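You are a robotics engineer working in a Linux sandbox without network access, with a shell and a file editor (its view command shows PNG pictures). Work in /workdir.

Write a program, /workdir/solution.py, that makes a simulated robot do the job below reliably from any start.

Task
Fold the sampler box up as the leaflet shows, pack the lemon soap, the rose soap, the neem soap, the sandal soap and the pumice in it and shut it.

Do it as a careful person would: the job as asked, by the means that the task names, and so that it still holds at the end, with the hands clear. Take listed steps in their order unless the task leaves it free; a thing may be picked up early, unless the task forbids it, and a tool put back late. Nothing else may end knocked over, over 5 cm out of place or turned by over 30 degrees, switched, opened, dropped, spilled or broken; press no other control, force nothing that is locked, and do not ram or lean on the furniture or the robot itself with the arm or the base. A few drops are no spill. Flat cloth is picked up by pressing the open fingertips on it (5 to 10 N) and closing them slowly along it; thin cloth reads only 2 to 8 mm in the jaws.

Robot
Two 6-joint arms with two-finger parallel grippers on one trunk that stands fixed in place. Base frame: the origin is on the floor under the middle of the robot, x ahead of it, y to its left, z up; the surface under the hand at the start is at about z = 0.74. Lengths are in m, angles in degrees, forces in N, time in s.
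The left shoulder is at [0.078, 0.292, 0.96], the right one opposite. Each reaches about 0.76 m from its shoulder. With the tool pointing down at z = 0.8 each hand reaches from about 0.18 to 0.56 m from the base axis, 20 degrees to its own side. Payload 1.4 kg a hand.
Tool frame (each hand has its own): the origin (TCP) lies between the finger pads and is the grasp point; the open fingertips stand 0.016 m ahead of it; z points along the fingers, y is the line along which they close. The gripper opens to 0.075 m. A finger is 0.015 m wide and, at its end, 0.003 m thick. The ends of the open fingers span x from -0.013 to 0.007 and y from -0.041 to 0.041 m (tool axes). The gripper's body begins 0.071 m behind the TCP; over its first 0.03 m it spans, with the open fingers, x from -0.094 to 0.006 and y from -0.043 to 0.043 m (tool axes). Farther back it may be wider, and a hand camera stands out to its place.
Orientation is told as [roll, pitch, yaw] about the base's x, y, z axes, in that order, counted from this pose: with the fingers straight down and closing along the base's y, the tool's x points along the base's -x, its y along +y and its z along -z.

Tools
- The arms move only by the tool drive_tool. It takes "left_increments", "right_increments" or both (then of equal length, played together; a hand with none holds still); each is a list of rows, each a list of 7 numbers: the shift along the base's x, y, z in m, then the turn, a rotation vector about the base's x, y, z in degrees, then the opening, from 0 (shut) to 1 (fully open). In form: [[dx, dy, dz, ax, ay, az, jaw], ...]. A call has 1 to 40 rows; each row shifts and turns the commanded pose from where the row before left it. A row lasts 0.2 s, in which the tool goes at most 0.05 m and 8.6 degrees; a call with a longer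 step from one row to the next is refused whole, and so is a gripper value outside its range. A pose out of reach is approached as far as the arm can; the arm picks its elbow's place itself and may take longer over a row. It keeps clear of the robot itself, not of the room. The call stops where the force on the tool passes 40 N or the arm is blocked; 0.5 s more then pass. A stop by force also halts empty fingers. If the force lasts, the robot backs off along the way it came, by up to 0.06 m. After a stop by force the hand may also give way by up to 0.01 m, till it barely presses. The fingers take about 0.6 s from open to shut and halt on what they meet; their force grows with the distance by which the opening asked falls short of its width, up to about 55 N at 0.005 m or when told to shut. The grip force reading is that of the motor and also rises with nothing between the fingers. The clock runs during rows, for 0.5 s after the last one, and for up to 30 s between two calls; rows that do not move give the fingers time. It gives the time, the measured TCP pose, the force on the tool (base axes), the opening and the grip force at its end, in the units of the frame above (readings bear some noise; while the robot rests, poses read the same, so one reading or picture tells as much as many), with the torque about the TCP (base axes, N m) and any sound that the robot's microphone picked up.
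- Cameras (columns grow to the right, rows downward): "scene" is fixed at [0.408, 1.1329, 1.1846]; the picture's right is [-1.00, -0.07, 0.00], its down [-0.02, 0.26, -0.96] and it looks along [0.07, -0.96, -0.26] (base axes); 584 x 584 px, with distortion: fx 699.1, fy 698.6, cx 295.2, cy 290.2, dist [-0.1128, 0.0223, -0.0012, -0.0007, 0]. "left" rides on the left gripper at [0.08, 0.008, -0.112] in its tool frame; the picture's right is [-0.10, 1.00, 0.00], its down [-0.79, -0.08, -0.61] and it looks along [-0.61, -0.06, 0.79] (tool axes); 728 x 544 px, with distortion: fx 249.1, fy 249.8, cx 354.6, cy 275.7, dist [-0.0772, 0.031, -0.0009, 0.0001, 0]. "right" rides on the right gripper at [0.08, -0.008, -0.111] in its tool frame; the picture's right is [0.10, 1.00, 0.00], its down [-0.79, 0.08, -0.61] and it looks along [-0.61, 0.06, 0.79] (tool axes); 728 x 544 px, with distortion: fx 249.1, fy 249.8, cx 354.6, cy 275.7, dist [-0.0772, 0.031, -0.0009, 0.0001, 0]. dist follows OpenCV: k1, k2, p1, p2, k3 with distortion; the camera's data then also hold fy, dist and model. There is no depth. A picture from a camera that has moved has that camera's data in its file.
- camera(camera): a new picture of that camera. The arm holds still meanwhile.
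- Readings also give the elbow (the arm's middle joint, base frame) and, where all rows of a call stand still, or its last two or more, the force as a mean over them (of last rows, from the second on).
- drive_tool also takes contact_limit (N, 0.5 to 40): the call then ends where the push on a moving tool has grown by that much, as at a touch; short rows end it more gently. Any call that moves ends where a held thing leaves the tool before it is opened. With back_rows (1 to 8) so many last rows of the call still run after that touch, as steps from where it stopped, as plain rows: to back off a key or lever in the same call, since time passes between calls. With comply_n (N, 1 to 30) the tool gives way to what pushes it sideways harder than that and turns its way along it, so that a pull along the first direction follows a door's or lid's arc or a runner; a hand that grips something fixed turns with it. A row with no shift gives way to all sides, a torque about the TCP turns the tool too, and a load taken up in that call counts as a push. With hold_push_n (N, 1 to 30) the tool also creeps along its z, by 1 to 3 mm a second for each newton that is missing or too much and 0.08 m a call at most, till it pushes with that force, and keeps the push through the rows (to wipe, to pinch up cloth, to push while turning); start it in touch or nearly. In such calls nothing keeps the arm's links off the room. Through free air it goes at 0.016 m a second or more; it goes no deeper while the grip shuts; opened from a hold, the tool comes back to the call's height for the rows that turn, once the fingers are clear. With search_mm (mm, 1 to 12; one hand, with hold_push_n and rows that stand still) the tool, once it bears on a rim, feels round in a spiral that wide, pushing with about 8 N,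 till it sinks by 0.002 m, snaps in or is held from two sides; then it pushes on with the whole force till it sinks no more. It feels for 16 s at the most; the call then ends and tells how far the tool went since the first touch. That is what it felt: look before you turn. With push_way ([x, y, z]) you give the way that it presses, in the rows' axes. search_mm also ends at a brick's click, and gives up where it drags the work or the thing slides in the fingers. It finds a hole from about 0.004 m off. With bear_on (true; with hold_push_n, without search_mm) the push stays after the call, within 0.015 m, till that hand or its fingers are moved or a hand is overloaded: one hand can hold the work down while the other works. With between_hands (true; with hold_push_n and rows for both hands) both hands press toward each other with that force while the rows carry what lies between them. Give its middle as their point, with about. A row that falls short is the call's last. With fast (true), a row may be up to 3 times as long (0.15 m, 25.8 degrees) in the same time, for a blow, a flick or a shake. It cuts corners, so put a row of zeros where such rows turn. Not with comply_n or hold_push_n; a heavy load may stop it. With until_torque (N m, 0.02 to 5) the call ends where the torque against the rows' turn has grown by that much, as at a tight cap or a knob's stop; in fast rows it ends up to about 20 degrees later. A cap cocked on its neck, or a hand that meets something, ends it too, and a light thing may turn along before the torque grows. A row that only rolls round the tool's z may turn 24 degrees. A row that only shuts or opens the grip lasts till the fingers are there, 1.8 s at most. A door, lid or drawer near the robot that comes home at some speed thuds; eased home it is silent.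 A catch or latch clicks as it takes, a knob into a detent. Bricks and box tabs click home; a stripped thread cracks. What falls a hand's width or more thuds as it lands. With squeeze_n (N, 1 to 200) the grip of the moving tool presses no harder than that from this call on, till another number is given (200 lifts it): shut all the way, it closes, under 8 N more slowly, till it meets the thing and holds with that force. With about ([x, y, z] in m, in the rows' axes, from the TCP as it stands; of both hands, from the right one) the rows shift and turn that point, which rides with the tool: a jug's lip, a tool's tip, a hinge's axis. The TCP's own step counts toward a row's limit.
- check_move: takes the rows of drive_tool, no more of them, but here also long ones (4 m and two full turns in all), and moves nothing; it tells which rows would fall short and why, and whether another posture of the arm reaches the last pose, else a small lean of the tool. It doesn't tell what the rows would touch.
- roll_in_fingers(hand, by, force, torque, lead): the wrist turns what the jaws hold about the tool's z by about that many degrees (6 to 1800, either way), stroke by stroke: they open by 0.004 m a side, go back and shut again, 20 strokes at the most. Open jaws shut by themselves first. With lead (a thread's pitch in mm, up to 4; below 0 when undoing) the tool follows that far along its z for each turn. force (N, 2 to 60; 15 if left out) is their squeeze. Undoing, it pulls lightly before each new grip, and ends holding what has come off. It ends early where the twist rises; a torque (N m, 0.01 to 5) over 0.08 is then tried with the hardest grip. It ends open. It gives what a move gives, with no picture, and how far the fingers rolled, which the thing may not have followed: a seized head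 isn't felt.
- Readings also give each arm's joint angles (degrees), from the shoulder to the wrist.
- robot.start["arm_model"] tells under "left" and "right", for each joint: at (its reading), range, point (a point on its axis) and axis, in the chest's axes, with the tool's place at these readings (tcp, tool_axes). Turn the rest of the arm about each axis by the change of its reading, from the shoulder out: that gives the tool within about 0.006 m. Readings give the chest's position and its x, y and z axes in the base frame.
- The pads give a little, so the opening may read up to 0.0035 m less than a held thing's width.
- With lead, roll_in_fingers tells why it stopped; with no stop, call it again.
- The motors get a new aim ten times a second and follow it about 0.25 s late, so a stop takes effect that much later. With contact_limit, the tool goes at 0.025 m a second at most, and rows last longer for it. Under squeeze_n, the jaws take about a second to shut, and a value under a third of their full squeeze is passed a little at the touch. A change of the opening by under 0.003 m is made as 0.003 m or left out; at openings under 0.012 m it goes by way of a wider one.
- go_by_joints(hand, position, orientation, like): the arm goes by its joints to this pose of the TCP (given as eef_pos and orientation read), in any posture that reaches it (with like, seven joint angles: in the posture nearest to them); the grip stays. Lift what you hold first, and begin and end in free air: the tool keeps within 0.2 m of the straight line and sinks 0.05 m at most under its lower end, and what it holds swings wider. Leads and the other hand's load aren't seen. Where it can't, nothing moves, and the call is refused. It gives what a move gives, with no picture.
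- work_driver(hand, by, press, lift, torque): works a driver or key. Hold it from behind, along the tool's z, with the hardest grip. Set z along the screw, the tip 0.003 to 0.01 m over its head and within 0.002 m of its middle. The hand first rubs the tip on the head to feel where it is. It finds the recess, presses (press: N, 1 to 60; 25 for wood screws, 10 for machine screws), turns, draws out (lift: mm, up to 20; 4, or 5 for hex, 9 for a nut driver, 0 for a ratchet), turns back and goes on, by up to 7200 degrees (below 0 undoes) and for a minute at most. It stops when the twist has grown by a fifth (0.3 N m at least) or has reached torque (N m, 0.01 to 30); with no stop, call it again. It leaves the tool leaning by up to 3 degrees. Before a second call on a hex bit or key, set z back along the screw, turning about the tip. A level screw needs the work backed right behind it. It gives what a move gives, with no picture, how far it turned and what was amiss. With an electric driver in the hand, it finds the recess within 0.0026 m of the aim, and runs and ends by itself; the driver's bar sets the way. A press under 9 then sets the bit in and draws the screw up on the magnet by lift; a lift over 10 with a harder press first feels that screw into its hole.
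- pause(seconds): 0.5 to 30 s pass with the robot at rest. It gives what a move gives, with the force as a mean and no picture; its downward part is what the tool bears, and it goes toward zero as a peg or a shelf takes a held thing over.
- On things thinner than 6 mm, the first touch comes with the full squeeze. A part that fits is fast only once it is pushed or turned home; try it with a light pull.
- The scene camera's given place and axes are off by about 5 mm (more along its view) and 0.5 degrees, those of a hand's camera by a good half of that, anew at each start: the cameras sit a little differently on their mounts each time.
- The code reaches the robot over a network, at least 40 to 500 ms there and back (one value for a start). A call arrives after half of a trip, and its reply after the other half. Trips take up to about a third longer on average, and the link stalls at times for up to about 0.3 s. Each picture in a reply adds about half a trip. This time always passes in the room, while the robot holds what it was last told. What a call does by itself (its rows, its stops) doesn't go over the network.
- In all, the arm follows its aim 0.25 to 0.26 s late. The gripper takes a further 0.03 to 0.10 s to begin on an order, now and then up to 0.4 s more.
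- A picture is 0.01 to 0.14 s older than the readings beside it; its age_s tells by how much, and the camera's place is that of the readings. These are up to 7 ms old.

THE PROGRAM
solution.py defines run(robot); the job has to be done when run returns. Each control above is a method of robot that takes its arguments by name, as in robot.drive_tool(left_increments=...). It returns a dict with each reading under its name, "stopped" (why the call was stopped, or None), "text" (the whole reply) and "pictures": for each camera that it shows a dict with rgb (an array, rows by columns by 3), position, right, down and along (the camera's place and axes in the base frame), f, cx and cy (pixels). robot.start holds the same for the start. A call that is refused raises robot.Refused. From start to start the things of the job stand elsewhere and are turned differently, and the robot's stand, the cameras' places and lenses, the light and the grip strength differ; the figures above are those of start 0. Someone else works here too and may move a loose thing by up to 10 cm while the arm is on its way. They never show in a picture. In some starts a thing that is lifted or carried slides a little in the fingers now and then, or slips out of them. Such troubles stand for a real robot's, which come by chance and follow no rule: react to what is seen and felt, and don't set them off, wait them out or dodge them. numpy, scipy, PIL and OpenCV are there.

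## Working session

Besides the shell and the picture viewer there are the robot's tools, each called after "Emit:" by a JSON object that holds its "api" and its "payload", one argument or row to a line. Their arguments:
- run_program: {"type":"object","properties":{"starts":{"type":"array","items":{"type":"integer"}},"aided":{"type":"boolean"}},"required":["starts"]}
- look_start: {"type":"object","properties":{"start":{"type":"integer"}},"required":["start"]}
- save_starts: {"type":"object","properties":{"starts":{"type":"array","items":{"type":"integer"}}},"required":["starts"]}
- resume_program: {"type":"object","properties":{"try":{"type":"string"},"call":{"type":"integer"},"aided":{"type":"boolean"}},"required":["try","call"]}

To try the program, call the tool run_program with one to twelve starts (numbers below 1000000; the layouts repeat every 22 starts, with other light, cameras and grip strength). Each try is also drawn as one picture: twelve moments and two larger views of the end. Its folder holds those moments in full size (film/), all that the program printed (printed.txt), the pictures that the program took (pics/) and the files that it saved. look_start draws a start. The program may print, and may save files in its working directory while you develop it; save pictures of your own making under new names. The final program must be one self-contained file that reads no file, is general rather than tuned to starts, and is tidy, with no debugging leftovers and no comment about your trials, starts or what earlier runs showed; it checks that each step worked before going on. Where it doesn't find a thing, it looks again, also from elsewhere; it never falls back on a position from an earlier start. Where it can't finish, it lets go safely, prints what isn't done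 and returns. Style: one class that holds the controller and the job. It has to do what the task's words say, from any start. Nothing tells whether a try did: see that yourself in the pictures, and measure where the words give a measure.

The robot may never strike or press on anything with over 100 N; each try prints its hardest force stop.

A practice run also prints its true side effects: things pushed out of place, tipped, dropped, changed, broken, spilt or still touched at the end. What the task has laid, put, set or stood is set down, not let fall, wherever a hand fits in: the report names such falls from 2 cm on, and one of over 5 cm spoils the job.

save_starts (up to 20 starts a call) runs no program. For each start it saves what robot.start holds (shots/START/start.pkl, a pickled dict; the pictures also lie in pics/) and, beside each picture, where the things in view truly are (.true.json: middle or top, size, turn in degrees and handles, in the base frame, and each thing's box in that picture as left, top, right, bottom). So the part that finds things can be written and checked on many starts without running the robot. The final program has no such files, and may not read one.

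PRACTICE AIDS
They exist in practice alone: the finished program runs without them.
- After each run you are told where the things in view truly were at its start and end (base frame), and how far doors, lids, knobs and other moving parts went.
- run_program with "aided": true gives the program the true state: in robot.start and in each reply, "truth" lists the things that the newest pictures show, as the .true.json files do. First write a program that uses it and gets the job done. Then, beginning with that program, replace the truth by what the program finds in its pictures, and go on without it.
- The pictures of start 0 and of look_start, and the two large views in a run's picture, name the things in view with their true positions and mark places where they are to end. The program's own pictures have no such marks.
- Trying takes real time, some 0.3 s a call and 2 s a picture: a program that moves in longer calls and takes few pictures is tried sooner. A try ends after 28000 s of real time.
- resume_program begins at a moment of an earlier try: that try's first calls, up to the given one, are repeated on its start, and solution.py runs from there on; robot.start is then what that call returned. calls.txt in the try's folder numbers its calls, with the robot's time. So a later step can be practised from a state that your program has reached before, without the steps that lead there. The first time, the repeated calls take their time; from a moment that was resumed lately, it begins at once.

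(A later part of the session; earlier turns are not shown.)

Emit:
{"api": "run_program", "payload": {
  "starts": [69,70,84,87,78,80],
  "aided": true
}}

```text
start 69: the program ran to its end; ended at 838 s after 439 calls; force stops 0; side effects: none; picture: runs/117_start69/film.png
truly, at the start (base frame, m): sampler box middle [0.401, -0.044, 0.741], turned -90.0 degrees; lemon soap middle [0.463, 0.152, 0.749], turned -16.0 degrees; sampler box inside top [0.403, -0.044, 0.743], turned -90.0 degrees; rose soap middle [0.42, -0.282, 0.749], turned 156.0 degrees; neem soap middle [0.366, 0.163, 0.749], turned -94.0 degrees; sandal soap middle [0.687, -0.238, 0.749], turned 126.0 degrees; pumice middle [0.628, 0.173, 0.749], turned -98.0 degrees; sampler box left front ear middle [0.31, 0.061, 0.741], turned to -0.0 degrees (shut 90.0, open 0.0); sampler box left side middle [0.401, 0.062, 0.741], turned to -0.0 degrees (shut 90.0, open 0.0); sampler box front wall middle [0.312, -0.045, 0.741], turned to -0.0 degrees (shut 90.0, open 0.0); sampler box wall top middle [0.284, -0.045, 0.741], turned to -0.0 degrees (shut 90.0, open 0.0); sampler box inner wall middle [0.257, -0.045, 0.741], turned to -0.0 degrees (shut 90.0, open 0.0); sampler box left back ear middle [0.489, 0.062, 0.741], turned to 0.0 degrees (shut 90.0, open 0.0); red tray middle [0.402, -0.53, 0.754], turned -90.0 degrees; sampler box back wall middle [0.49, -0.044, 0.741], turned to -0.0 degrees (shut 90.0, open 0.0); sampler box left lid wing middle [0.577, 0.052, 0.741], turned to 0.0 degrees (shut 90.0, open 0.0)
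truly, at the end (base frame, m): sampler box middle [0.349, -0.048, 0.741], turned -90.0 degrees; sampler box left side middle [0.348, 0.034, 0.766], turned to 89.2 degrees (shut 90.0, open 0.0); sampler box left lid wing middle [0.353, 0.026, 0.773], turned to 99.4 degrees (shut 90.0, open 0.0); sampler box right side middle [0.35, -0.129, 0.766], turned to 91.5 degrees (shut 90.0, open 0.0); red tray middle [0.402, -0.53, 0.754], turned -90.0 degrees; sampler box right lid wing middle [0.354, -0.122, 0.773], turned to 100.0 degrees (shut 90.0, open 0.0); sampler box left back ear middle [0.41, 0.006, 0.766], turned to 89.5 degrees (shut 90.0, open 0.0); sampler box wall top middle [0.288, -0.049, 0.791], turned to 81.9 degrees (shut 90.0, open 0.0); sampler box lid flap middle [0.296, -0.049, 0.771], turned to 87.1 degrees (shut 90.0, open 0.0); sampler box inner wall middle [0.291, -0.049, 0.767], turned to 97.2 degrees (shut 90.0, open 0.0); sampler box front wall middle [0.284, -0.049, 0.766], turned to 89.5 degrees (shut 90.0, open 0.0); sampler box lid middle [0.356, -0.048, 0.791], turned to 92.5 degrees (shut 90.0, open 0.0); bristle head middle [0.565, -0.475, 0.758], turned -90.0 degrees; sampler box back wall middle [0.415, -0.048, 0.766], turned to 87.5 degrees (shut 90.0, open 0.0); drain grid middle [0.635, -0.395, 0.748], turned -90.0 degrees; drip dish middle [0.575, -0.58, 0.756], turned -90.0 degrees
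truly, parts that move: sampler box left front ear turns from 90 (shut) to 0 (open) degrees: -0 at the start, -38.4 to 154.5 on the way, 89.6 at the end; sampler box left side turns from 90 (shut) to 0 (open) degrees: -0 at the start, -0 to 149.4 on the way, 89.2 at the end; sampler box front wall turns from 90 (shut) to 0 (open) degrees: -0 at the start, -0.1 to 90.3 on the way, 89.5 at the end; sampler box wall top turns from 90 (shut) to 0 (open) degrees: -0 at the start, -0 to 97.7 on the way, 81.9 at the end; sampler box inner wall turns from 90 (shut) to 0 (open) degrees: -0 at the start, -0 to 108.7 on the way, 97.2 at the end; sampler box left back ear turns from 90 (shut) to 0 (open) degrees: 0 at the start, -38.4 to 157.6 on the way, 89.5 at the end; sampler box back wall turns from 90 (shut) to 0 (open) degrees: -0 at the start, -0.8 to 90.5 on the way, 87.5 at the end; sampler box left lid wing turns from 90 (shut) to 0 (open) degrees: 0 at the start, -0.4 to 172 on the way, 99.4 at the end

start 70: the program ran to its end; ended at 853 s after 436 calls; force stops 0; side effects: none; picture: runs/117_start70/film.png
truly, at the start (base frame, m): sampler box middle [0.455, 0.081, 0.741], turned -98.0 degrees; lemon soap middle [0.325, 0.27, 0.749], turned 145.0 degrees; sampler box inside top [0.456, 0.081, 0.743], turned -98.0 degrees; rose soap middle [0.357, -0.201, 0.749], turned 89.0 degrees; neem soap middle [0.517, 0.283, 0.749], turned 54.0 degrees; sandal soap middle [0.569, -0.116, 0.749], turned -131.0 degrees; pumice middle [0.61, 0.264, 0.749], turned -76.0 degrees; sampler box right front ear middle [0.35, -0.011, 0.741], turned to -0.0 degrees (shut 90.0, open 0.0); sampler box right side middle [0.44, -0.024, 0.741], turned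 to -0.0 degrees (shut 90.0, open 0.0); sampler box wall top middle [0.339, 0.097, 0.741], turned to -0.0 degrees (shut 90.0, open 0.0); sampler box front wall middle [0.366, 0.093, 0.741], turned to -0.0 degrees (shut 90.0, open 0.0); sampler box inner wall middle [0.312, 0.101, 0.741], turned to -0.0 degrees (shut 90.0, open 0.0); sampler box left front ear middle [0.38, 0.199, 0.741], turned to -0.0 degrees (shut 90.0, open 0.0); sampler box right back ear middle [0.528, -0.036, 0.741], turned to 0.0 degrees (shut 90.0, open 0.0); sampler box left side middle [0.47, 0.186, 0.741], turned to -0.0 degrees (shut 90.0, open 0.0); sampler box back wall middle [0.543, 0.069, 0.741], turned to -0.0 degrees (shut 90.0, open 0.0)
truly, at the end (base frame, m): sampler box middle [0.357, 0.042, 0.741], turned -91.0 degrees; rose soap middle [0.384, 0.001, 0.752], turned 179.0 degrees; neem soap middle [0.383, 0.043, 0.752], turned -1.0 degrees; sandal soap middle [0.328, 0.011, 0.752], turned 89.0 degrees; pumice middle [0.334, 0.078, 0.752], turned -91.0 degrees; red tray middle [0.402, -0.38, 0.754], turned -90.0 degrees; sampler box left side middle [0.358, 0.123, 0.766], turned to 90.4 degrees (shut 90.0, open 0.0); sampler box left lid wing middle [0.362, 0.116, 0.773], turned to 100.0 degrees (shut 90.0, open 0.0); sampler box right side middle [0.356, -0.04, 0.766], turned to 90.0 degrees (shut 90.0, open 0.0); sampler box right lid wing middle [0.36, -0.032, 0.773], turned to 99.8 degrees (shut 90.0, open 0.0); sampler box left back ear middle [0.419, 0.095, 0.766], turned to 89.5 degrees (shut 90.0, open 0.0); sampler box wall top middle [0.295, 0.043, 0.791], turned to 82.9 degrees (shut 90.0, open 0.0); sampler box lid flap middle [0.304, 0.043, 0.772], turned to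 87.7 degrees (shut 90.0, open 0.0); sampler box front wall middle [0.292, 0.043, 0.766], turned to 89.5 degrees (shut 90.0, open 0.0); sampler box inner wall middle [0.299, 0.043, 0.767], turned to 96.2 degrees (shut 90.0, open 0.0); sampler box lid middle [0.364, 0.042, 0.791], turned to 91.9 degrees (shut 90.0, open 0.0)
truly, parts that move: sampler box right front ear turns from 90 (shut) to 0 (open) degrees: -0 at the start, -63.1 to 153.1 on the way, 89.6 at the end; sampler box right side turns from 90 (shut) to 0 (open) degrees: -0 at the start, -0 to 156 on the way, 90 at the end; sampler box wall top turns from 90 (shut) to 0 (open) degrees: -0 at the start, -0.2 to 98.2 on the way, 82.9 at the end; sampler box front wall turns from 90 (shut) to 0 (open) degrees: -0 at the start, -0.1 to 90.5 on the way, 89.5 at the end; sampler box inner wall turns from 90 (shut) to 0 (open) degrees: -0 at the start, -0 to 109.2 on the way, 96.2 at the end; sampler box left front ear turns from 90 (shut) to 0 (open) degrees: -0 at the start, -54.3 to 150.9 on the way, 89.6 at the end; sampler box right back ear turns from 90 (shut) to 0 (open) degrees: 0 at the start, -59.8 to 154.2 on the way, 89.4 at the end; sampler box left side turns from 90 (shut) to 0 (open) degrees: -0 at the start, -0 to 153.4 on the way, 90.4 at the end
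Trouble while trying to pack the soaps and the pumice: the fingers missed the rose soap

start 84: the program ran to its end; ended at 924 s after 452 calls; force stops 0; side effects: none; picture: runs/117_start84/film.png
truly, at the start (base frame, m): sampler box middle [0.294, -0.065, 0.741], turned -106.0 degrees; lemon soap middle [0.54, 0.086, 0.749], turned -39.0 degrees; sampler box inside top [0.296, -0.065, 0.743], turned -106.0 degrees; rose soap middle [0.567, -0.247, 0.749], turned 110.0 degrees; neem soap middle [0.333, 0.188, 0.749], turned -40.0 degrees; sandal soap middle [0.249, -0.272, 0.749], turned -139.0 degrees; pumice middle [0.523, 0.184, 0.749], turned 78.0 degrees; sampler box right side middle [0.266, -0.167, 0.741], turned to -0.0 degrees (shut 90.0, open 0.0); sampler box right back ear middle [0.352, -0.191, 0.741], turned to 0.0 degrees (shut 90.0, open 0.0); sampler box back wall middle [0.38, -0.089, 0.741], turned to -0.0 degrees (shut 90.0, open 0.0); sampler box right front ear middle [0.179, -0.143, 0.741], turned to -0.0 degrees (shut 90.0, open 0.0); sampler box front wall middle [0.208, -0.041, 0.741], turned to -0.0 degrees (shut 90.0, open 0.0); sampler box wall top middle [0.182, -0.033, 0.741], turned to -0.0 degrees (shut 90.0, open 0.0); sampler box right lid wing middle [0.439, -0.204, 0.741], turned to 0.0 degrees (shut 90.0, open 0.0); sampler box left side middle [0.323, 0.038, 0.741], turned to -0.0 degrees (shut 90.0, open 0.0); sampler box lid middle [0.461, -0.111, 0.741], turned to -0.0 degrees (shut 90.0, open 0.0)
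truly, at the end (base frame, m): red tray middle [0.302, -0.53, 0.754], turned -90.0 degrees; sampler box left side middle [0.343, 0.009, 0.766], turned to 89.9 degrees (shut 90.0, open 0.0); bristle head middle [0.465, -0.475, 0.758], turned -90.0 degrees; sampler box left lid wing middle [0.348, 0.002, 0.771], turned to 99.8 degrees (shut 90.0, open 0.0); sampler box right side middle [0.349, -0.153, 0.766], turned to 90.6 degrees (shut 90.0, open 0.0); sampler box left back ear middle [0.405, -0.016, 0.766], turned to 89.4 degrees (shut 90.0, open 0.0); drain grid middle [0.535, -0.395, 0.748], turned -90.0 degrees; sampler box right back ear middle [0.409, -0.124, 0.766], turned to 89.5 degrees (shut 90.0, open 0.0); sampler box wall top middle [0.284, -0.074, 0.791], turned to 83.5 degrees (shut 90.0, open 0.0); sampler box lid middle [0.353, -0.072, 0.789], turned to 93.5 degrees (shut 90.0, open 0.0); sampler box lid flap middle [0.292, -0.074, 0.768], turned to 86.2 degrees (shut 90.0, open 0.0); sampler box front wall middle [0.281, -0.075, 0.766], turned to 89.4 degrees (shut 90.0, open 0.0); sampler box inner wall middle [0.288, -0.074, 0.767], turned to 95.6 degrees (shut 90.0, open 0.0); drip dish middle [0.475, -0.58, 0.756], turned -90.0 degrees; soap chamber middle [0.555, -0.49, 0.759], turned -90.0 degrees; sampler box back wall middle [0.411, -0.07, 0.766], turned to 87.5 degrees (shut 90.0, open 0.0)
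truly, parts that move: sampler box right side turns from 90 (shut) to 0 (open) degrees: -0 at the start, -0 to 156.1 on the way, 90.6 at the end; sampler box right back ear turns from 90 (shut) to 0 (open) degrees: 0 at the start, -60.2 to 152.7 on the way, 89.5 at the end; sampler box back wall turns from 90 (shut) to 0 (open) degrees: -0 at the start, -1.1 to 90.5 on the way, 87.5 at the end; sampler box right front ear turns from 90 (shut) to 0 (open) degrees: -0 at the start, -63.3 to 150.2 on the way, 89.6 at the end; sampler box front wall turns from 90 (shut) to 0 (open) degrees: -0 at the start, -0.1 to 90.5 on the way, 89.4 at the end; sampler box wall top turns from 90 (shut) to 0 (open) degrees: -0 at the start, -0 to 97.7 on the way, 83.5 at the end; sampler box right lid wing turns from 90 (shut) to 0 (open) degrees: 0 at the start, -0.2 to 172 on the way, 99.8 at the end; sampler box left side turns from 90 (shut) to 0 (open) degrees: -0 at the start, -0 to 154.9 on the way, 89.9 at the end

start 87: the program ran to its end; ended at 861 s after 465 calls; force stops 0; side effects: none; picture: runs/117_start87/film.png
truly, at the start (base frame, m): sampler box middle [0.466, -0.124, 0.741], turned -121.0 degrees; lemon soap middle [0.419, 0.082, 0.749], turned 40.0 degrees; sampler box inside top [0.467, -0.125, 0.743], turned -121.0 degrees; rose soap middle [0.522, -0.41, 0.749], turned 44.0 degrees; neem soap middle [0.542, 0.071, 0.749], turned 70.0 degrees; sandal soap middle [0.424, -0.34, 0.749], turned -32.0 degrees; pumice middle [0.62, 0.054, 0.749], turned 37.0 degrees; red tray middle [0.452, -0.58, 0.754], turned -90.0 degrees; bristle head middle [0.615, -0.525, 0.758], turned -90.0 degrees; drip dish middle [0.625, -0.63, 0.756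], turned -90.0 degrees; sampler box right back ear middle [0.487, -0.261, 0.741], turned to 0.0 degrees (shut 90.0, open 0.0)
truly, at the end (base frame, m): sampler box middle [0.385, -0.044, 0.741], turned -88.0 degrees; sampler box left side middle [0.381, 0.037, 0.766], turned to 90.2 degrees (shut 90.0, open 0.0); sampler box right side middle [0.388, -0.125, 0.766], turned to 91.1 degrees (shut 90.0, open 0.0); sampler box left lid wing middle [0.386, 0.03, 0.773], turned to 99.4 degrees (shut 90.0, open 0.0); sampler box right lid wing middle [0.392, -0.118, 0.773], turned to 99.7 degrees (shut 90.0, open 0.0); sampler box wall top middle [0.323, -0.047, 0.79], turned to 91.7 degrees (shut 90.0, open 0.0); sampler box left back ear middle [0.444, 0.012, 0.766], turned to 89.4 degrees (shut 90.0, open 0.0); sampler box front wall middle [0.32, -0.047, 0.766], turned to 89.4 degrees (shut 90.0, open 0.0); sampler box lid flap middle [0.331, -0.047, 0.771], turned to 87.4 degrees (shut 90.0, open 0.0); sampler box inner wall middle [0.327, -0.047, 0.766], turned to 87.5 degrees (shut 90.0, open 0.0); sampler box lid middle [0.392, -0.044, 0.791], turned to 92.1 degrees (shut 90.0, open 0.0); red tray middle [0.452, -0.58, 0.754], turned -90.0 degrees; sampler box back wall middle [0.45, -0.042, 0.766], turned to 87.4 degrees (shut 90.0, open 0.0); bristle head middle [0.615, -0.525, 0.758], turned -90.0 degrees; drain grid middle [0.685, -0.445, 0.748], turned -90.0 degrees
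truly, parts that move: sampler box right back ear turns from 90 (shut) to 0 (open) degrees: 0 at the start, -60.3 to 153 on the way, 89.5 at the end; sampler box right side turns from 90 (shut) to 0 (open) degrees: -0 at the start, -0 to 155.2 on the way, 91.1 at the end; sampler box right front ear turns from 90 (shut) to 0 (open) degrees: -0 at the start, -60.3 to 151.6 on the way, 89.6 at the end; sampler box right lid wing turns from 90 (shut) to 0 (open) degrees: 0 at the start, -0.1 to 172 on the way, 99.7 at the end; sampler box front wall turns from 90 (shut) to 0 (open) degrees: -0 at the start, -0.1 to 90.5 on the way, 89.4 at the end; sampler box wall top turns from 90 (shut) to 0 (open) degrees: -0 at the start, -0.4 to 97.7 on the way, 91.7 at the end; sampler box back wall turns from 90 (shut) to 0 (open) degrees: -0 at the start, -0.7 to 90.5 on the way, 87.4 at the end; sampler box inner wall turns from 90 (shut) to 0 (open) degrees: -0 at the start, -0.2 to 110.8 on the way, 87.5 at the end

start 78: the program ran to its end; ended at 837 s after 448 calls; force stops 0; side effects: none; picture: runs/117_start78/film.png
truly, at the start (base frame, m): sampler box middle [0.403, -0.018, 0.741], turned -102.0 degrees; lemon soap middle [0.341, 0.193, 0.749], turned 100.0 degrees; sampler box inside top [0.405, -0.018, 0.743], turned -102.0 degrees; rose soap middle [0.663, -0.262, 0.749], turned 171.0 degrees; neem soap middle [0.545, 0.215, 0.749], turned 34.0 degrees; sandal soap middle [0.393, -0.246, 0.749], turned 97.0 degrees; pumice middle [0.464, 0.2, 0.749], turned -48.0 degrees; sampler box right front ear middle [0.293, -0.103, 0.741], turned to -0.0 degrees (shut 90.0, open 0.0); sampler box right side middle [0.382, -0.121, 0.741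], turned to -0.0 degrees (shut 90.0, open 0.0); sampler box front wall middle [0.316, 0.001, 0.741], turned to -0.0 degrees (shut 90.0, open 0.0); sampler box wall top middle [0.289, 0.006, 0.741], turned to -0.0 degrees (shut 90.0, open 0.0); sampler box inner wall middle [0.262, 0.012, 0.741], turned to -0.0 degrees (shut 90.0, open 0.0); sampler box right back ear middle [0.469, -0.139, 0.741], turned to 0.0 degrees (shut 90.0, open 0.0); sampler box back wall middle [0.491, -0.036, 0.741], turned to -0.0 degrees (shut 90.0, open 0.0); sampler box left front ear middle [0.336, 0.105, 0.741], turned to -0.0 degrees (shut 90.0, open 0.0); sampler box left side middle [0.425, 0.086, 0.741], turned to -0.0 degrees (shut 90.0, open 0.0)
truly, at the end (base frame, m): sampler box middle [0.359, -0.058, 0.741], turned -90.0 degrees; red tray middle [0.402, -0.48, 0.754], turned -90.0 degrees; sampler box left side middle [0.358, 0.024, 0.766], turned to 90.4 degrees (shut 90.0, open 0.0); sampler box left lid wing middle [0.363, 0.016, 0.771], turned to 99.3 degrees (shut 90.0, open 0.0); sampler box right side middle [0.36, -0.139, 0.766], turned to 91.3 degrees (shut 90.0, open 0.0); sampler box left back ear middle [0.42, -0.003, 0.766], turned to 89.5 degrees (shut 90.0, open 0.0); sampler box wall top middle [0.297, -0.058, 0.791], turned to 81.8 degrees (shut 90.0, open 0.0); sampler box inner wall middle [0.301, -0.058, 0.767], turned to 97.2 degrees (shut 90.0, open 0.0); sampler box front wall middle [0.294, -0.058, 0.766], turned to 89.5 degrees (shut 90.0, open 0.0); sampler box lid flap middle [0.306, -0.058, 0.768], turned to 85.9 degrees (shut 90.0, open 0.0); sampler box lid middle [0.366, -0.058, 0.789], turned to 93.8 degrees (shut 90.0, open 0.0); bristle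 head middle [0.565, -0.425, 0.758], turned -90.0 degrees; sampler box back wall middle [0.425, -0.057, 0.766], turned to 87.5 degrees (shut 90.0, open 0.0); drip dish middle [0.575, -0.53, 0.756], turned -90.0 degrees; drain grid middle [0.635, -0.345, 0.748], turned -90.0 degrees; soap chamber middle [0.655, -0.44, 0.759], turned -90.0 degrees
truly, parts that move: sampler box right front ear turns from 90 (shut) to 0 (open) degrees: -0 at the start, -64.7 to 155.3 on the way, 89.6 at the end; sampler box right side turns from 90 (shut) to 0 (open) degrees: -0 at the start, -0 to 156.5 on the way, 91.3 at the end; sampler box front wall turns from 90 (shut) to 0 (open) degrees: -0 at the start, -0 to 90.5 on the way, 89.5 at the end; sampler box wall top turns from 90 (shut) to 0 (open) degrees: -0 at the start, -0 to 97.8 on the way, 81.8 at the end; sampler box inner wall turns from 90 (shut) to 0 (open) degrees: -0 at the start, -0 to 110.3 on the way, 97.2 at the end; sampler box right back ear turns from 90 (shut) to 0 (open) degrees: 0 at the start, -60.3 to 156.4 on the way, 89.5 at the end; sampler box back wall turns from 90 (shut) to 0 (open) degrees: -0 at the start, -0.8 to 90.5 on the way, 87.5 at the end; sampler box left front ear turns from 90 (shut) to 0 (open) degrees: -0 at the start, -60.1 to 150.8 on the way, 89.6 at the end

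start 80: the program ran to its end; ended at 1742 s after 819 calls; force stops 0; side effects: none; picture: runs/117_start80/film.png
truly, at the start (base frame, m): sampler box middle [0.453, -0.155, 0.741], turned -100.0 degrees; lemon soap middle [0.709, 0.011, 0.749], turned 147.0 degrees; sampler box inside top [0.454, -0.155, 0.743], turned -100.0 degrees; rose soap middle [0.427, -0.352, 0.749], turned 37.0 degrees; neem soap middle [0.569, 0.017, 0.749], turned -59.0 degrees; sandal soap middle [0.524, -0.386, 0.749], turned 147.0 degrees; pumice middle [0.384, 0.109, 0.749], turned 50.0 degrees; sampler box right front ear middle [0.345, -0.244, 0.741], turned to -0.0 degrees (shut 90.0, open 0.0); sampler box wall top middle [0.337, -0.135, 0.741], turned to -0.0 degrees (shut 90.0, open 0.0); sampler box inner wall middle [0.31, -0.13, 0.741], turned to -0.0 degrees (shut 90.0, open 0.0); sampler box right side middle [0.435, -0.259, 0.741], turned to -0.0 degrees (shut 90.0, open 0.0); sampler box front wall middle [0.365, -0.139, 0.741], turned to -0.0 degrees (shut 90.0, open 0.0); sampler box right back ear middle [0.522, -0.274, 0.741], turned to 0.0 degrees (shut 90.0, open 0.0); sampler box left front ear middle [0.382, -0.035, 0.741], turned to -0.0 degrees (shut 90.0, open 0.0); sampler box back wall middle [0.541, -0.17, 0.741], turned to -0.0 degrees (shut 90.0, open 0.0); sampler box left side middle [0.471, -0.05, 0.741], turned to -0.0 degrees (shut 90.0, open 0.0)
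truly, at the end (base frame, m): sampler box middle [0.453, -0.155, 0.741], turned -100.0 degrees; lemon soap middle [0.696, -0.01, 0.757], turned 147.0 degrees; sampler box inside top [0.454, -0.155, 0.743], turned -100.0 degrees; rose soap middle [0.427, -0.352, 0.749], turned 37.0 degrees; neem soap middle [0.439, 0.159, 0.749], turned 0.0 degrees; sandal soap middle [0.524, -0.386, 0.749], turned 147.0 degrees; pumice middle [0.384, 0.109, 0.749], turned 50.0 degrees; sampler box right front ear middle [0.345, -0.244, 0.741], turned to -0.0 degrees (shut 90.0, open 0.0); sampler box left front ear middle [0.382, -0.035, 0.741], turned to -0.0 degrees (shut 90.0, open 0.0); sampler box right side middle [0.435, -0.259, 0.741], turned to -0.0 degrees (shut 90.0, open 0.0); red tray middle [0.402, -0.58, 0.754], turned -90.0 degrees; sampler box inner wall middle [0.31, -0.13, 0.741], turned to -0.0 degrees (shut 90.0, open 0.0); sampler box wall top middle [0.337, -0.135, 0.741], turned to -0.0 degrees (shut 90.0, open 0.0); sampler box front wall middle [0.365, -0.139, 0.741], turned to -0.0 degrees (shut 90.0, open 0.0); sampler box left side middle [0.471, -0.05, 0.741], turned to -0.0 degrees (shut 90.0, open 0.0); sampler box right back ear middle [0.522, -0.274, 0.741], turned to 0.0 degrees (shut 90.0, open 0.0)
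truly, parts that move: sampler box right front ear turns from 90 (shut) to 0 (open) degrees: -0 at the start, -0 to -0 on the way, -0 at the end; sampler box wall top turns from 90 (shut) to 0 (open) degrees: -0 at the start, -0 to -0 on the way, -0 at the end; sampler box inner wall turns from 90 (shut) to 0 (open) degrees: -0 at the start, -0 to -0 on the way, -0 at the end; sampler box right side turns from 90 (shut) to 0 (open) degrees: -0 at the start, -0 to -0 on the way, -0 at the end; sampler box front wall turns from 90 (shut) to 0 (open) degrees: -0 at the start, -0 to -0 on the way, -0 at the end; sampler box right back ear turns from 90 (shut) to 0 (open) degrees: 0 at the start, 0 to 0 on the way, 0 at the end; sampler box left front ear turns from 90 (shut) to 0 (open) degrees: -0 at the start, -0 to -0 on the way, -0 at the end; sampler box back wall turns from 90 (shut) to 0 (open) degrees: -0 at the start, -0 to -0 on the way, -0 at the end
Trouble while trying to make room: the lemon soap is not to be seen
Trouble while trying to make room: the lemon soap is not to be seen
Trouble while trying to make room: the lemon soap is not to be seen
Trouble while trying to make room: the lemon soap is not to be seen
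Trouble while trying to make room: the lemon soap is not to be seen
Trouble while trying to make room: the lemon soap is not to be seen
Trouble while trying to make room: the lemon soap is not to be seen
Trouble while trying to make room: the lemon soap is not to be seen
Trouble while trying to make room: the lemon soap is not to be seen
Trouble while trying to make room: the lemon soap is not to be seen
Trouble while trying to make room: the lemon soap is not to be seen
Trouble while trying to make room: the lemon soap is not to be seen
Trouble while trying to make room: the lemon soap is not to be seen
Trouble while trying to make room: the lemon soap is not to be seen
Trouble while trying to make room: the lemon soap is not to be seen
Trouble while trying to make room: the lemon soap is not to be seen
Trouble while trying to make room: the lemon soap is not to be seen
Trouble while trying to make room: the lemon soap is not to be seen
Not done: make room; fold the left side up; fold the right side up; fold the left back ear in; fold the right back ear in; fold the left front ear in; fold the right front ear in; crease the front wall; lock the front wall; fold the lid; pack the soaps and the pumice; shut the lid; press the lid home
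```

```bash
cd /workdir; grep -h -E "TIGHT|TROUBLE|fetch_tray|look_about" runs/117_start{69,70,84,87,78}/log.txt | grep -v "put:8" | cut -c1-170; n=$(grep -n "MAP" runs/117_start80/log.txt | cut -d: -f1); sed -n "$n,+48p" runs/117_start80/log.txt | cut -c1-170
```

```text
#380 t738 put:4<pack_next:23 TIGHT 15 15 15 15 15 15 15 15 15 15 15 5
#398 t764 put:4<pack_next:23 TIGHT 15 15 15 15 15 15 15 15 15 15 15 15 7
#330 t663 TROUBLE RuntimeError('the fingers missed the rose soap') 
#424 t788 put:4<pack_next:23 TIGHT 15 15 15 15 15 15 15 15 15 15 15 14 8
#381 t722 put:4<pack_next:23 TIGHT 15 15 15 15 15 15 15 15 8
#406 t761 put:4<pack_next:23 TIGHT 15 15 15 15 15 15 15 15 15 15 15 15 15 15 15 15 15 15 7
#27 t37 MAP near 264 left 188 y -95.0 [np.float64(370.6516752929043), 398, 378] ['neem soap'] 5
#27 t37 ===== make room [453,-155,-10 e+2,-10,-0.5]
#28 t43 pick:5<shift_soap:13 l@86,190,62 w74.9 F-2,1,-0 [453,-155,-10] 
#29 t43 pick:6<shift_soap:13 SPOT neem soap box 183/183 m0.90 [573.   6.] -60 h18 true [569.  17.   9.] -59  [453,-155,-10 e+2,-10,-0.5]
#30 t45 pick:13<shift_soap:13 l@86,189,28 w49.7 F0,-0,0 [453,-155,-10] 
#31 t46 pick:14<shift_soap:13 l@86,189,5 w49.7 F-1,0,1 [453,-155,-10] 
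#32 t48 pick:15<shift_soap:13 l@87,188,4 w33.5 g16 F2,-1,1 [453,-155,-10] 
#33 t50 pick:19<shift_soap:13 l@86,189,34 w33.5 g16 F-2,-0,-0 [453,-155,-10] 
#34 t53 put:4<shift_soap:14 l@-64,312,34 w33.5 g16 F1,-0,-0 [453,-155,-10] 
#35 t54 put:10<shift_soap:14 l@-64,311,15 w33.5 g16 F1,-1,1 [453,-155,-10] 
#36 t55 put:11<shift_soap:14 l@-64,310,3 w33.5 g16 F-0,-0,0 [453,-155,-10] 
#37 t58 put:14<shift_soap:14 l@-62,311,82 w74.5 F-0,0,-1 [453,-155,-10] 
#38 t58 put:17<shift_soap:14 SPOT neem soap box 134/134 m0.92 [444. 151.] -0 h18 true [439. 159.   9.] 0  [453,-155,-10 e+2,-10,-0.5]
#38 t58 ===== make room [453,-155,-10 e+2,-10,-0.5]
#39 t64 park:6<slide_soap:18 l@-243,402,129 w74.5 F-0,0,-1 [453,-155,-10] 
#40 t68 slide_soap:19<shift_soap:10 r@174,177,70 w74.9 F-1,-1,-0 [453,-155,-10] 
#41 t68 slide_soap:20<shift_soap:10 SPOT lemon soap box 56/66 m0.95 [715.  -1.] -34 h18 true [709.  11.   9.] -33  [453,-155,-10 e+2,-9,-0.5]
#42 t71 drag_soap:3<slide_soap:22 r@170,176,66 w0.0 g42 F2,-0,0 [453,-155,-10] 
#43 t72 drag_soap:4<slide_soap:22 r@226,213,38 w0.0 g42 F3,1,0 [453,-155,-10] 
#44 t78 drag_soap:5<slide_soap:22 r@170,141,21 w0.0 g42 F-1,-0,1 [453,-155,-10] 
#45 t80 drag_soap:7<slide_soap:22 r@122,108,68 w74.5 F2,1,-1 [453,-155,-10] 
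#46 t80 slide_soap:27<shift_soap:10 SPOT lemon soap box 114/116 None true [696. -10.  17.] -33  [453,-155,-10 e+3,-9,-0.5]
#46 t80 ===== make room [453,-155,-10 e+3,-9,-0.5]
#47 t80 seek:3<find_soaps:3 SPOT lemon soap box 208/208 None true [696. -10.  17.] -33  [453,-155,-10 e+3,-9,-0.5]
#48 t85 park:6<hover:7 r@-134,-243,134 w74.5 F1,-1,-1 [453,-155,-10] 
#49 t88 hover:8<<genexpr>:0 l@-62,310,111 w74.5 F-0,0,0 [453,-155,-10] 
#50 t88 <genexpr>:0<seek:5 SPOT lemon soap box 133/133 None true [696. -10.  17.] -33  [453,-155,-10 e+2,-9,-0.5]
#51 t90 hover:8<seek:3 l@-165,322,209 w74.5 F2,-1,0 [453,-155,-10] 
#52 t90 seek:3<find_soaps:3 SPOT lemon soap box 133/133 None true [696. -10.  17.] -33  [453,-155,-10 e+2,-10,-0.5]
#53 t94 park:6<hover:7 l@-239,381,130 w74.5 F1,0,1 [453,-155,-10] 
#54 t98 hover:8<<genexpr>:0 r@-14,24,110 w74.5 F-1,-1,-0 [453,-155,-10] 
#55 t98 <genexpr>:0<seek:5 SPOT lemon soap box 186/195 None true [696. -10.  17.] -33  [453,-155,-10 e+2,-9,-0.5]
#56 t101 park:6<hover:7 l@-213,245,131 w74.5 F-1,-0,-0 [453,-155,-10] 
#57 t103 hover:8<seek:3 r@-94,-61,208 w74.5 F1,-0,0 [453,-155,-10] 
#58 t103 seek:3<find_soaps:3 SPOT lemon soap box 206/208 None true [696. -10.  17.] -33  [453,-155,-10 e+2,-9,-0.5]
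#59 t108 park:6<hover:7 r@-134,-242,136 w74.5 F-1,1,-0 [453,-155,-10] 
#60 t111 hover:8<<genexpr>:0 l@-64,291,111 w74.5 F-0,1,0 [453,-155,-10] 
#61 t111 <genexpr>:0<seek:5 SPOT lemon soap box 146/146 None true [696. -10.  17.] -33  [453,-155,-10 e+2,-9,-0.5]
#62 t114 hover:8<seek:3 l@-78,240,209 w74.5 F0,0,-0 [453,-155,-10] 
#63 t114 seek:3<find_soaps:3 SPOT lemon soap box 185/185 None true [696. -10.  17.] -33  [453,-155,-10 e+2,-9,-0.5]
#64 t117 park:6<hover:7 l@-238,384,130 w74.5 F1,1,-1 [453,-155,-10] 
#65 t122 hover:8<<genexpr>:0 r@-14,25,109 w74.5 F-2,-1,0 [453,-155,-10] 
#66 t122 <genexpr>:0<seek:5 SPOT lemon soap box 187/197 None true [696. -10.  17.] -33  [453,-155,-10 e+2,-10,-0.5]
#67 t124 hover:8<seek:3 r@-47,70,207 w74.5 F-1,0,-1 [453,-155,-10] 
#68 t124 seek:3<find_soaps:3 SPOT lemon soap box 185/192 None true [696. -10.  17.] -33  [453,-155,-10 e+2,-9,-0.5]
#69 t129 park:6<hover:7 r@-136,-242,135 w74.5 F1,0,1 [453,-155,-10] 
#70 t132 hover:8<<genexpr>:0 l@-66,287,112 w74.5 F-2,1,1 [453,-155,-10] 
#71 t132 <genexpr>:0<seek:5 SPOT lemon soap box 149/150 None true [696. -10.  17.] -33  [453,-155,-10 e+2,-9,-0.5]
#72 t136 park:6<hover:7 l@-212,245,129 w74.5 F1,-1,1 [453,-155,-10] 
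```

```bash
cd /workdir && sed -n 55,144p prog/c_find.py
```

```text
    for solid in solids:
        cv2.fillConvexPoly(mask, cv2.convexHull(cells(solid)[:, ::-1].copy()), 1)
    return mask > 0


def distance_to(mask):
    return cv2.distanceTransform((~mask).astype(np.uint8), cv2.DIST_L2, 5) * CELL


def lookup(table, points):
    return table[tuple(np.moveaxis(cells(points), -1, 0))]


# Each soap's hue, how far that may stray, and its least and its usual saturation.
SOAPS = {'lemon soap': (22, 9, 0.1, 0.33), 'rose soap': (-46, 11, 0.04, 0.15), 'neem soap': (88, 22, 0.05, 0.2),
         'sandal soap': (-8, 6, 0.13, 0.35), 'pumice': (-127, 22, 0.04, 0.16)}
SOAP_SIZE = vec(52, 34, 18)
LABEL = np.array([[0.43 * cs(a)[0], 0.41 * cs(a)[1], 0.5] for a in range(0, 360, 20)])
BLOCK = cuboid(*[(-0.5, 0.5)] * 3)


def soap_corners(soap):
    return soap.place + (BLOCK * soap.size) @ Rz(soap.yaw).T


def colour_map(view, name):
    """How much each pixel has a soap's colour."""
    hue, stray, least, usual = SOAPS[name]
    saturation = np.hypot(view.warm, 1.155 * view.leafy)
    least = least * np.where(cv2.blur(view.grey, (3, 3)) < 55, 1.35, 1)
    off = np.abs(wrap(np.degrees(np.arctan2(1.155 * view.leafy, view.warm)) - hue))
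    strong = np.clip((saturation - least) / (0.28 * usual), 0, 1) * (saturation < 1.9 * usual)
    return np.clip((stray - off) / 3 + 1, 0, 1) * strong


def fit_soap(view, colour, place, size, labelled):
    """The block of this size, near this place, whose picture best overlaps the colour."""
    (x, y), depth = [a[0] for a in project(view, place[None])]
    half = int(60 * view.focal[0] / depth) + 4
    corner = np.maximum(0, [int(x) - half, int(y) - half])
    window = np.s_[corner[1]:int(y) + half, corner[0]:int(x) + half]
    seen = view.screen[window] > depth
    patch = colour[window] * seen
    shape = np.vstack([BLOCK * (size - 1.2), LABEL * size])

    def overlap(guess, label=labelled):
        pixels = project(view, vec(*guess[:2], place[2]) + shape @ Rz(2 * guess[2]).T)[0]
        pixels = np.round((pixels - corner + 0.5) * 48 - 8).astype(np.int32)
        drawn = np.zeros(3 * np.array(patch.shape), np.uint8)
        cv2.fillConvexPoly(drawn, cv2.convexHull(pixels[:8]), 255, cv2.LINE_8, 4)
        if label:
            cv2.fillConvexPoly(drawn, pixels[8:], 0, cv2.LINE_8, 4)
        drawn = cv2.resize(drawn, patch.shape[::-1], interpolation=cv2.INTER_AREA) * seen / 255
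        return 1 - np.abs(drawn - patch).sum() / (drawn.sum() + patch.sum() + 1)

    def improved(guess, step, tries):
        simplex = guess + step * np.vstack([np.zeros(3), np.eye(3)])
        options = dict(initial_simplex=simplex, maxfev=tries, xatol=0.2, fatol=1e-3)
        return minimize(lambda g: -overlap(g), guess, method='Nelder-Mead', options=options)

    rough = min((improved(vec(*place[:2], yaw / 2), 7, 20) for yaw in (0, 45, 90, 135)), key=lambda fit: fit.fun)
    best = improved(rough.x, 3, 70).x
    soap = SimpleNamespace(place=vec(*best[:2], place[2]), yaw=wrap(2 * best[2], 180), size=size,
                           match=overlap(best), blur=depth / view.focal[0])
    showing = in_sight(view, *project(view, soap.place + shape @ Rz(soap.yaw).T))
    soap.whole = showing.all()
    soap.likely = soap.whole and soap.match > 0.83
    if labelled:
        soap.likely = showing[8:].mean() > 0.7 and soap.match > max(0.68, overlap(best, False))
    return soap


def soaps_in(view, name):
    """What may be the soap of this name, told by its colour, its size and its pale label; the likeliest first."""
    colour = colour_map(view, name)
    mask = cv2.morphologyEx((colour > 0.8).astype(np.uint8), cv2.MORPH_OPEN, np.ones((2, 2)))
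    found = []
    for outline in cv2.findContours(cv2.dilate(mask, np.ones((3, 3))), cv2.RETR_EXTERNAL, cv2.CHAIN_APPROX_SIMPLE)[0]:
        pixels = outline[:, 0].astype(float)
        place = on_plane(view, [(pixels.min(0) + pixels.max(0)) / 2], 9)[0]
        area = cv2.contourArea(cv2.convexHull(outline))
        true_area = area * ((place - view.eye) @ view.axes[:, 2] / view.focal[0]) ** 2
        if area > 60 and 400 < true_area < 7000 and 100 < place[0] < 850 and abs(place[1]) < 560:
            found.append(fit_soap(view, colour, place, SOAP_SIZE, True))
            if found[-1].match < 0.78 and found[-1].blur < 1.2:
                for size in (SOAP_SIZE, SOAP_SIZE[[0, 2, 1]]):
                    found.append(fit_soap(view, colour, on_plane(view, [pixels.mean(0)], size[2] / 2)[0], size, False))
    return sorted(found, key=lambda soap: soap.likely + soap.match, reverse=True)
```

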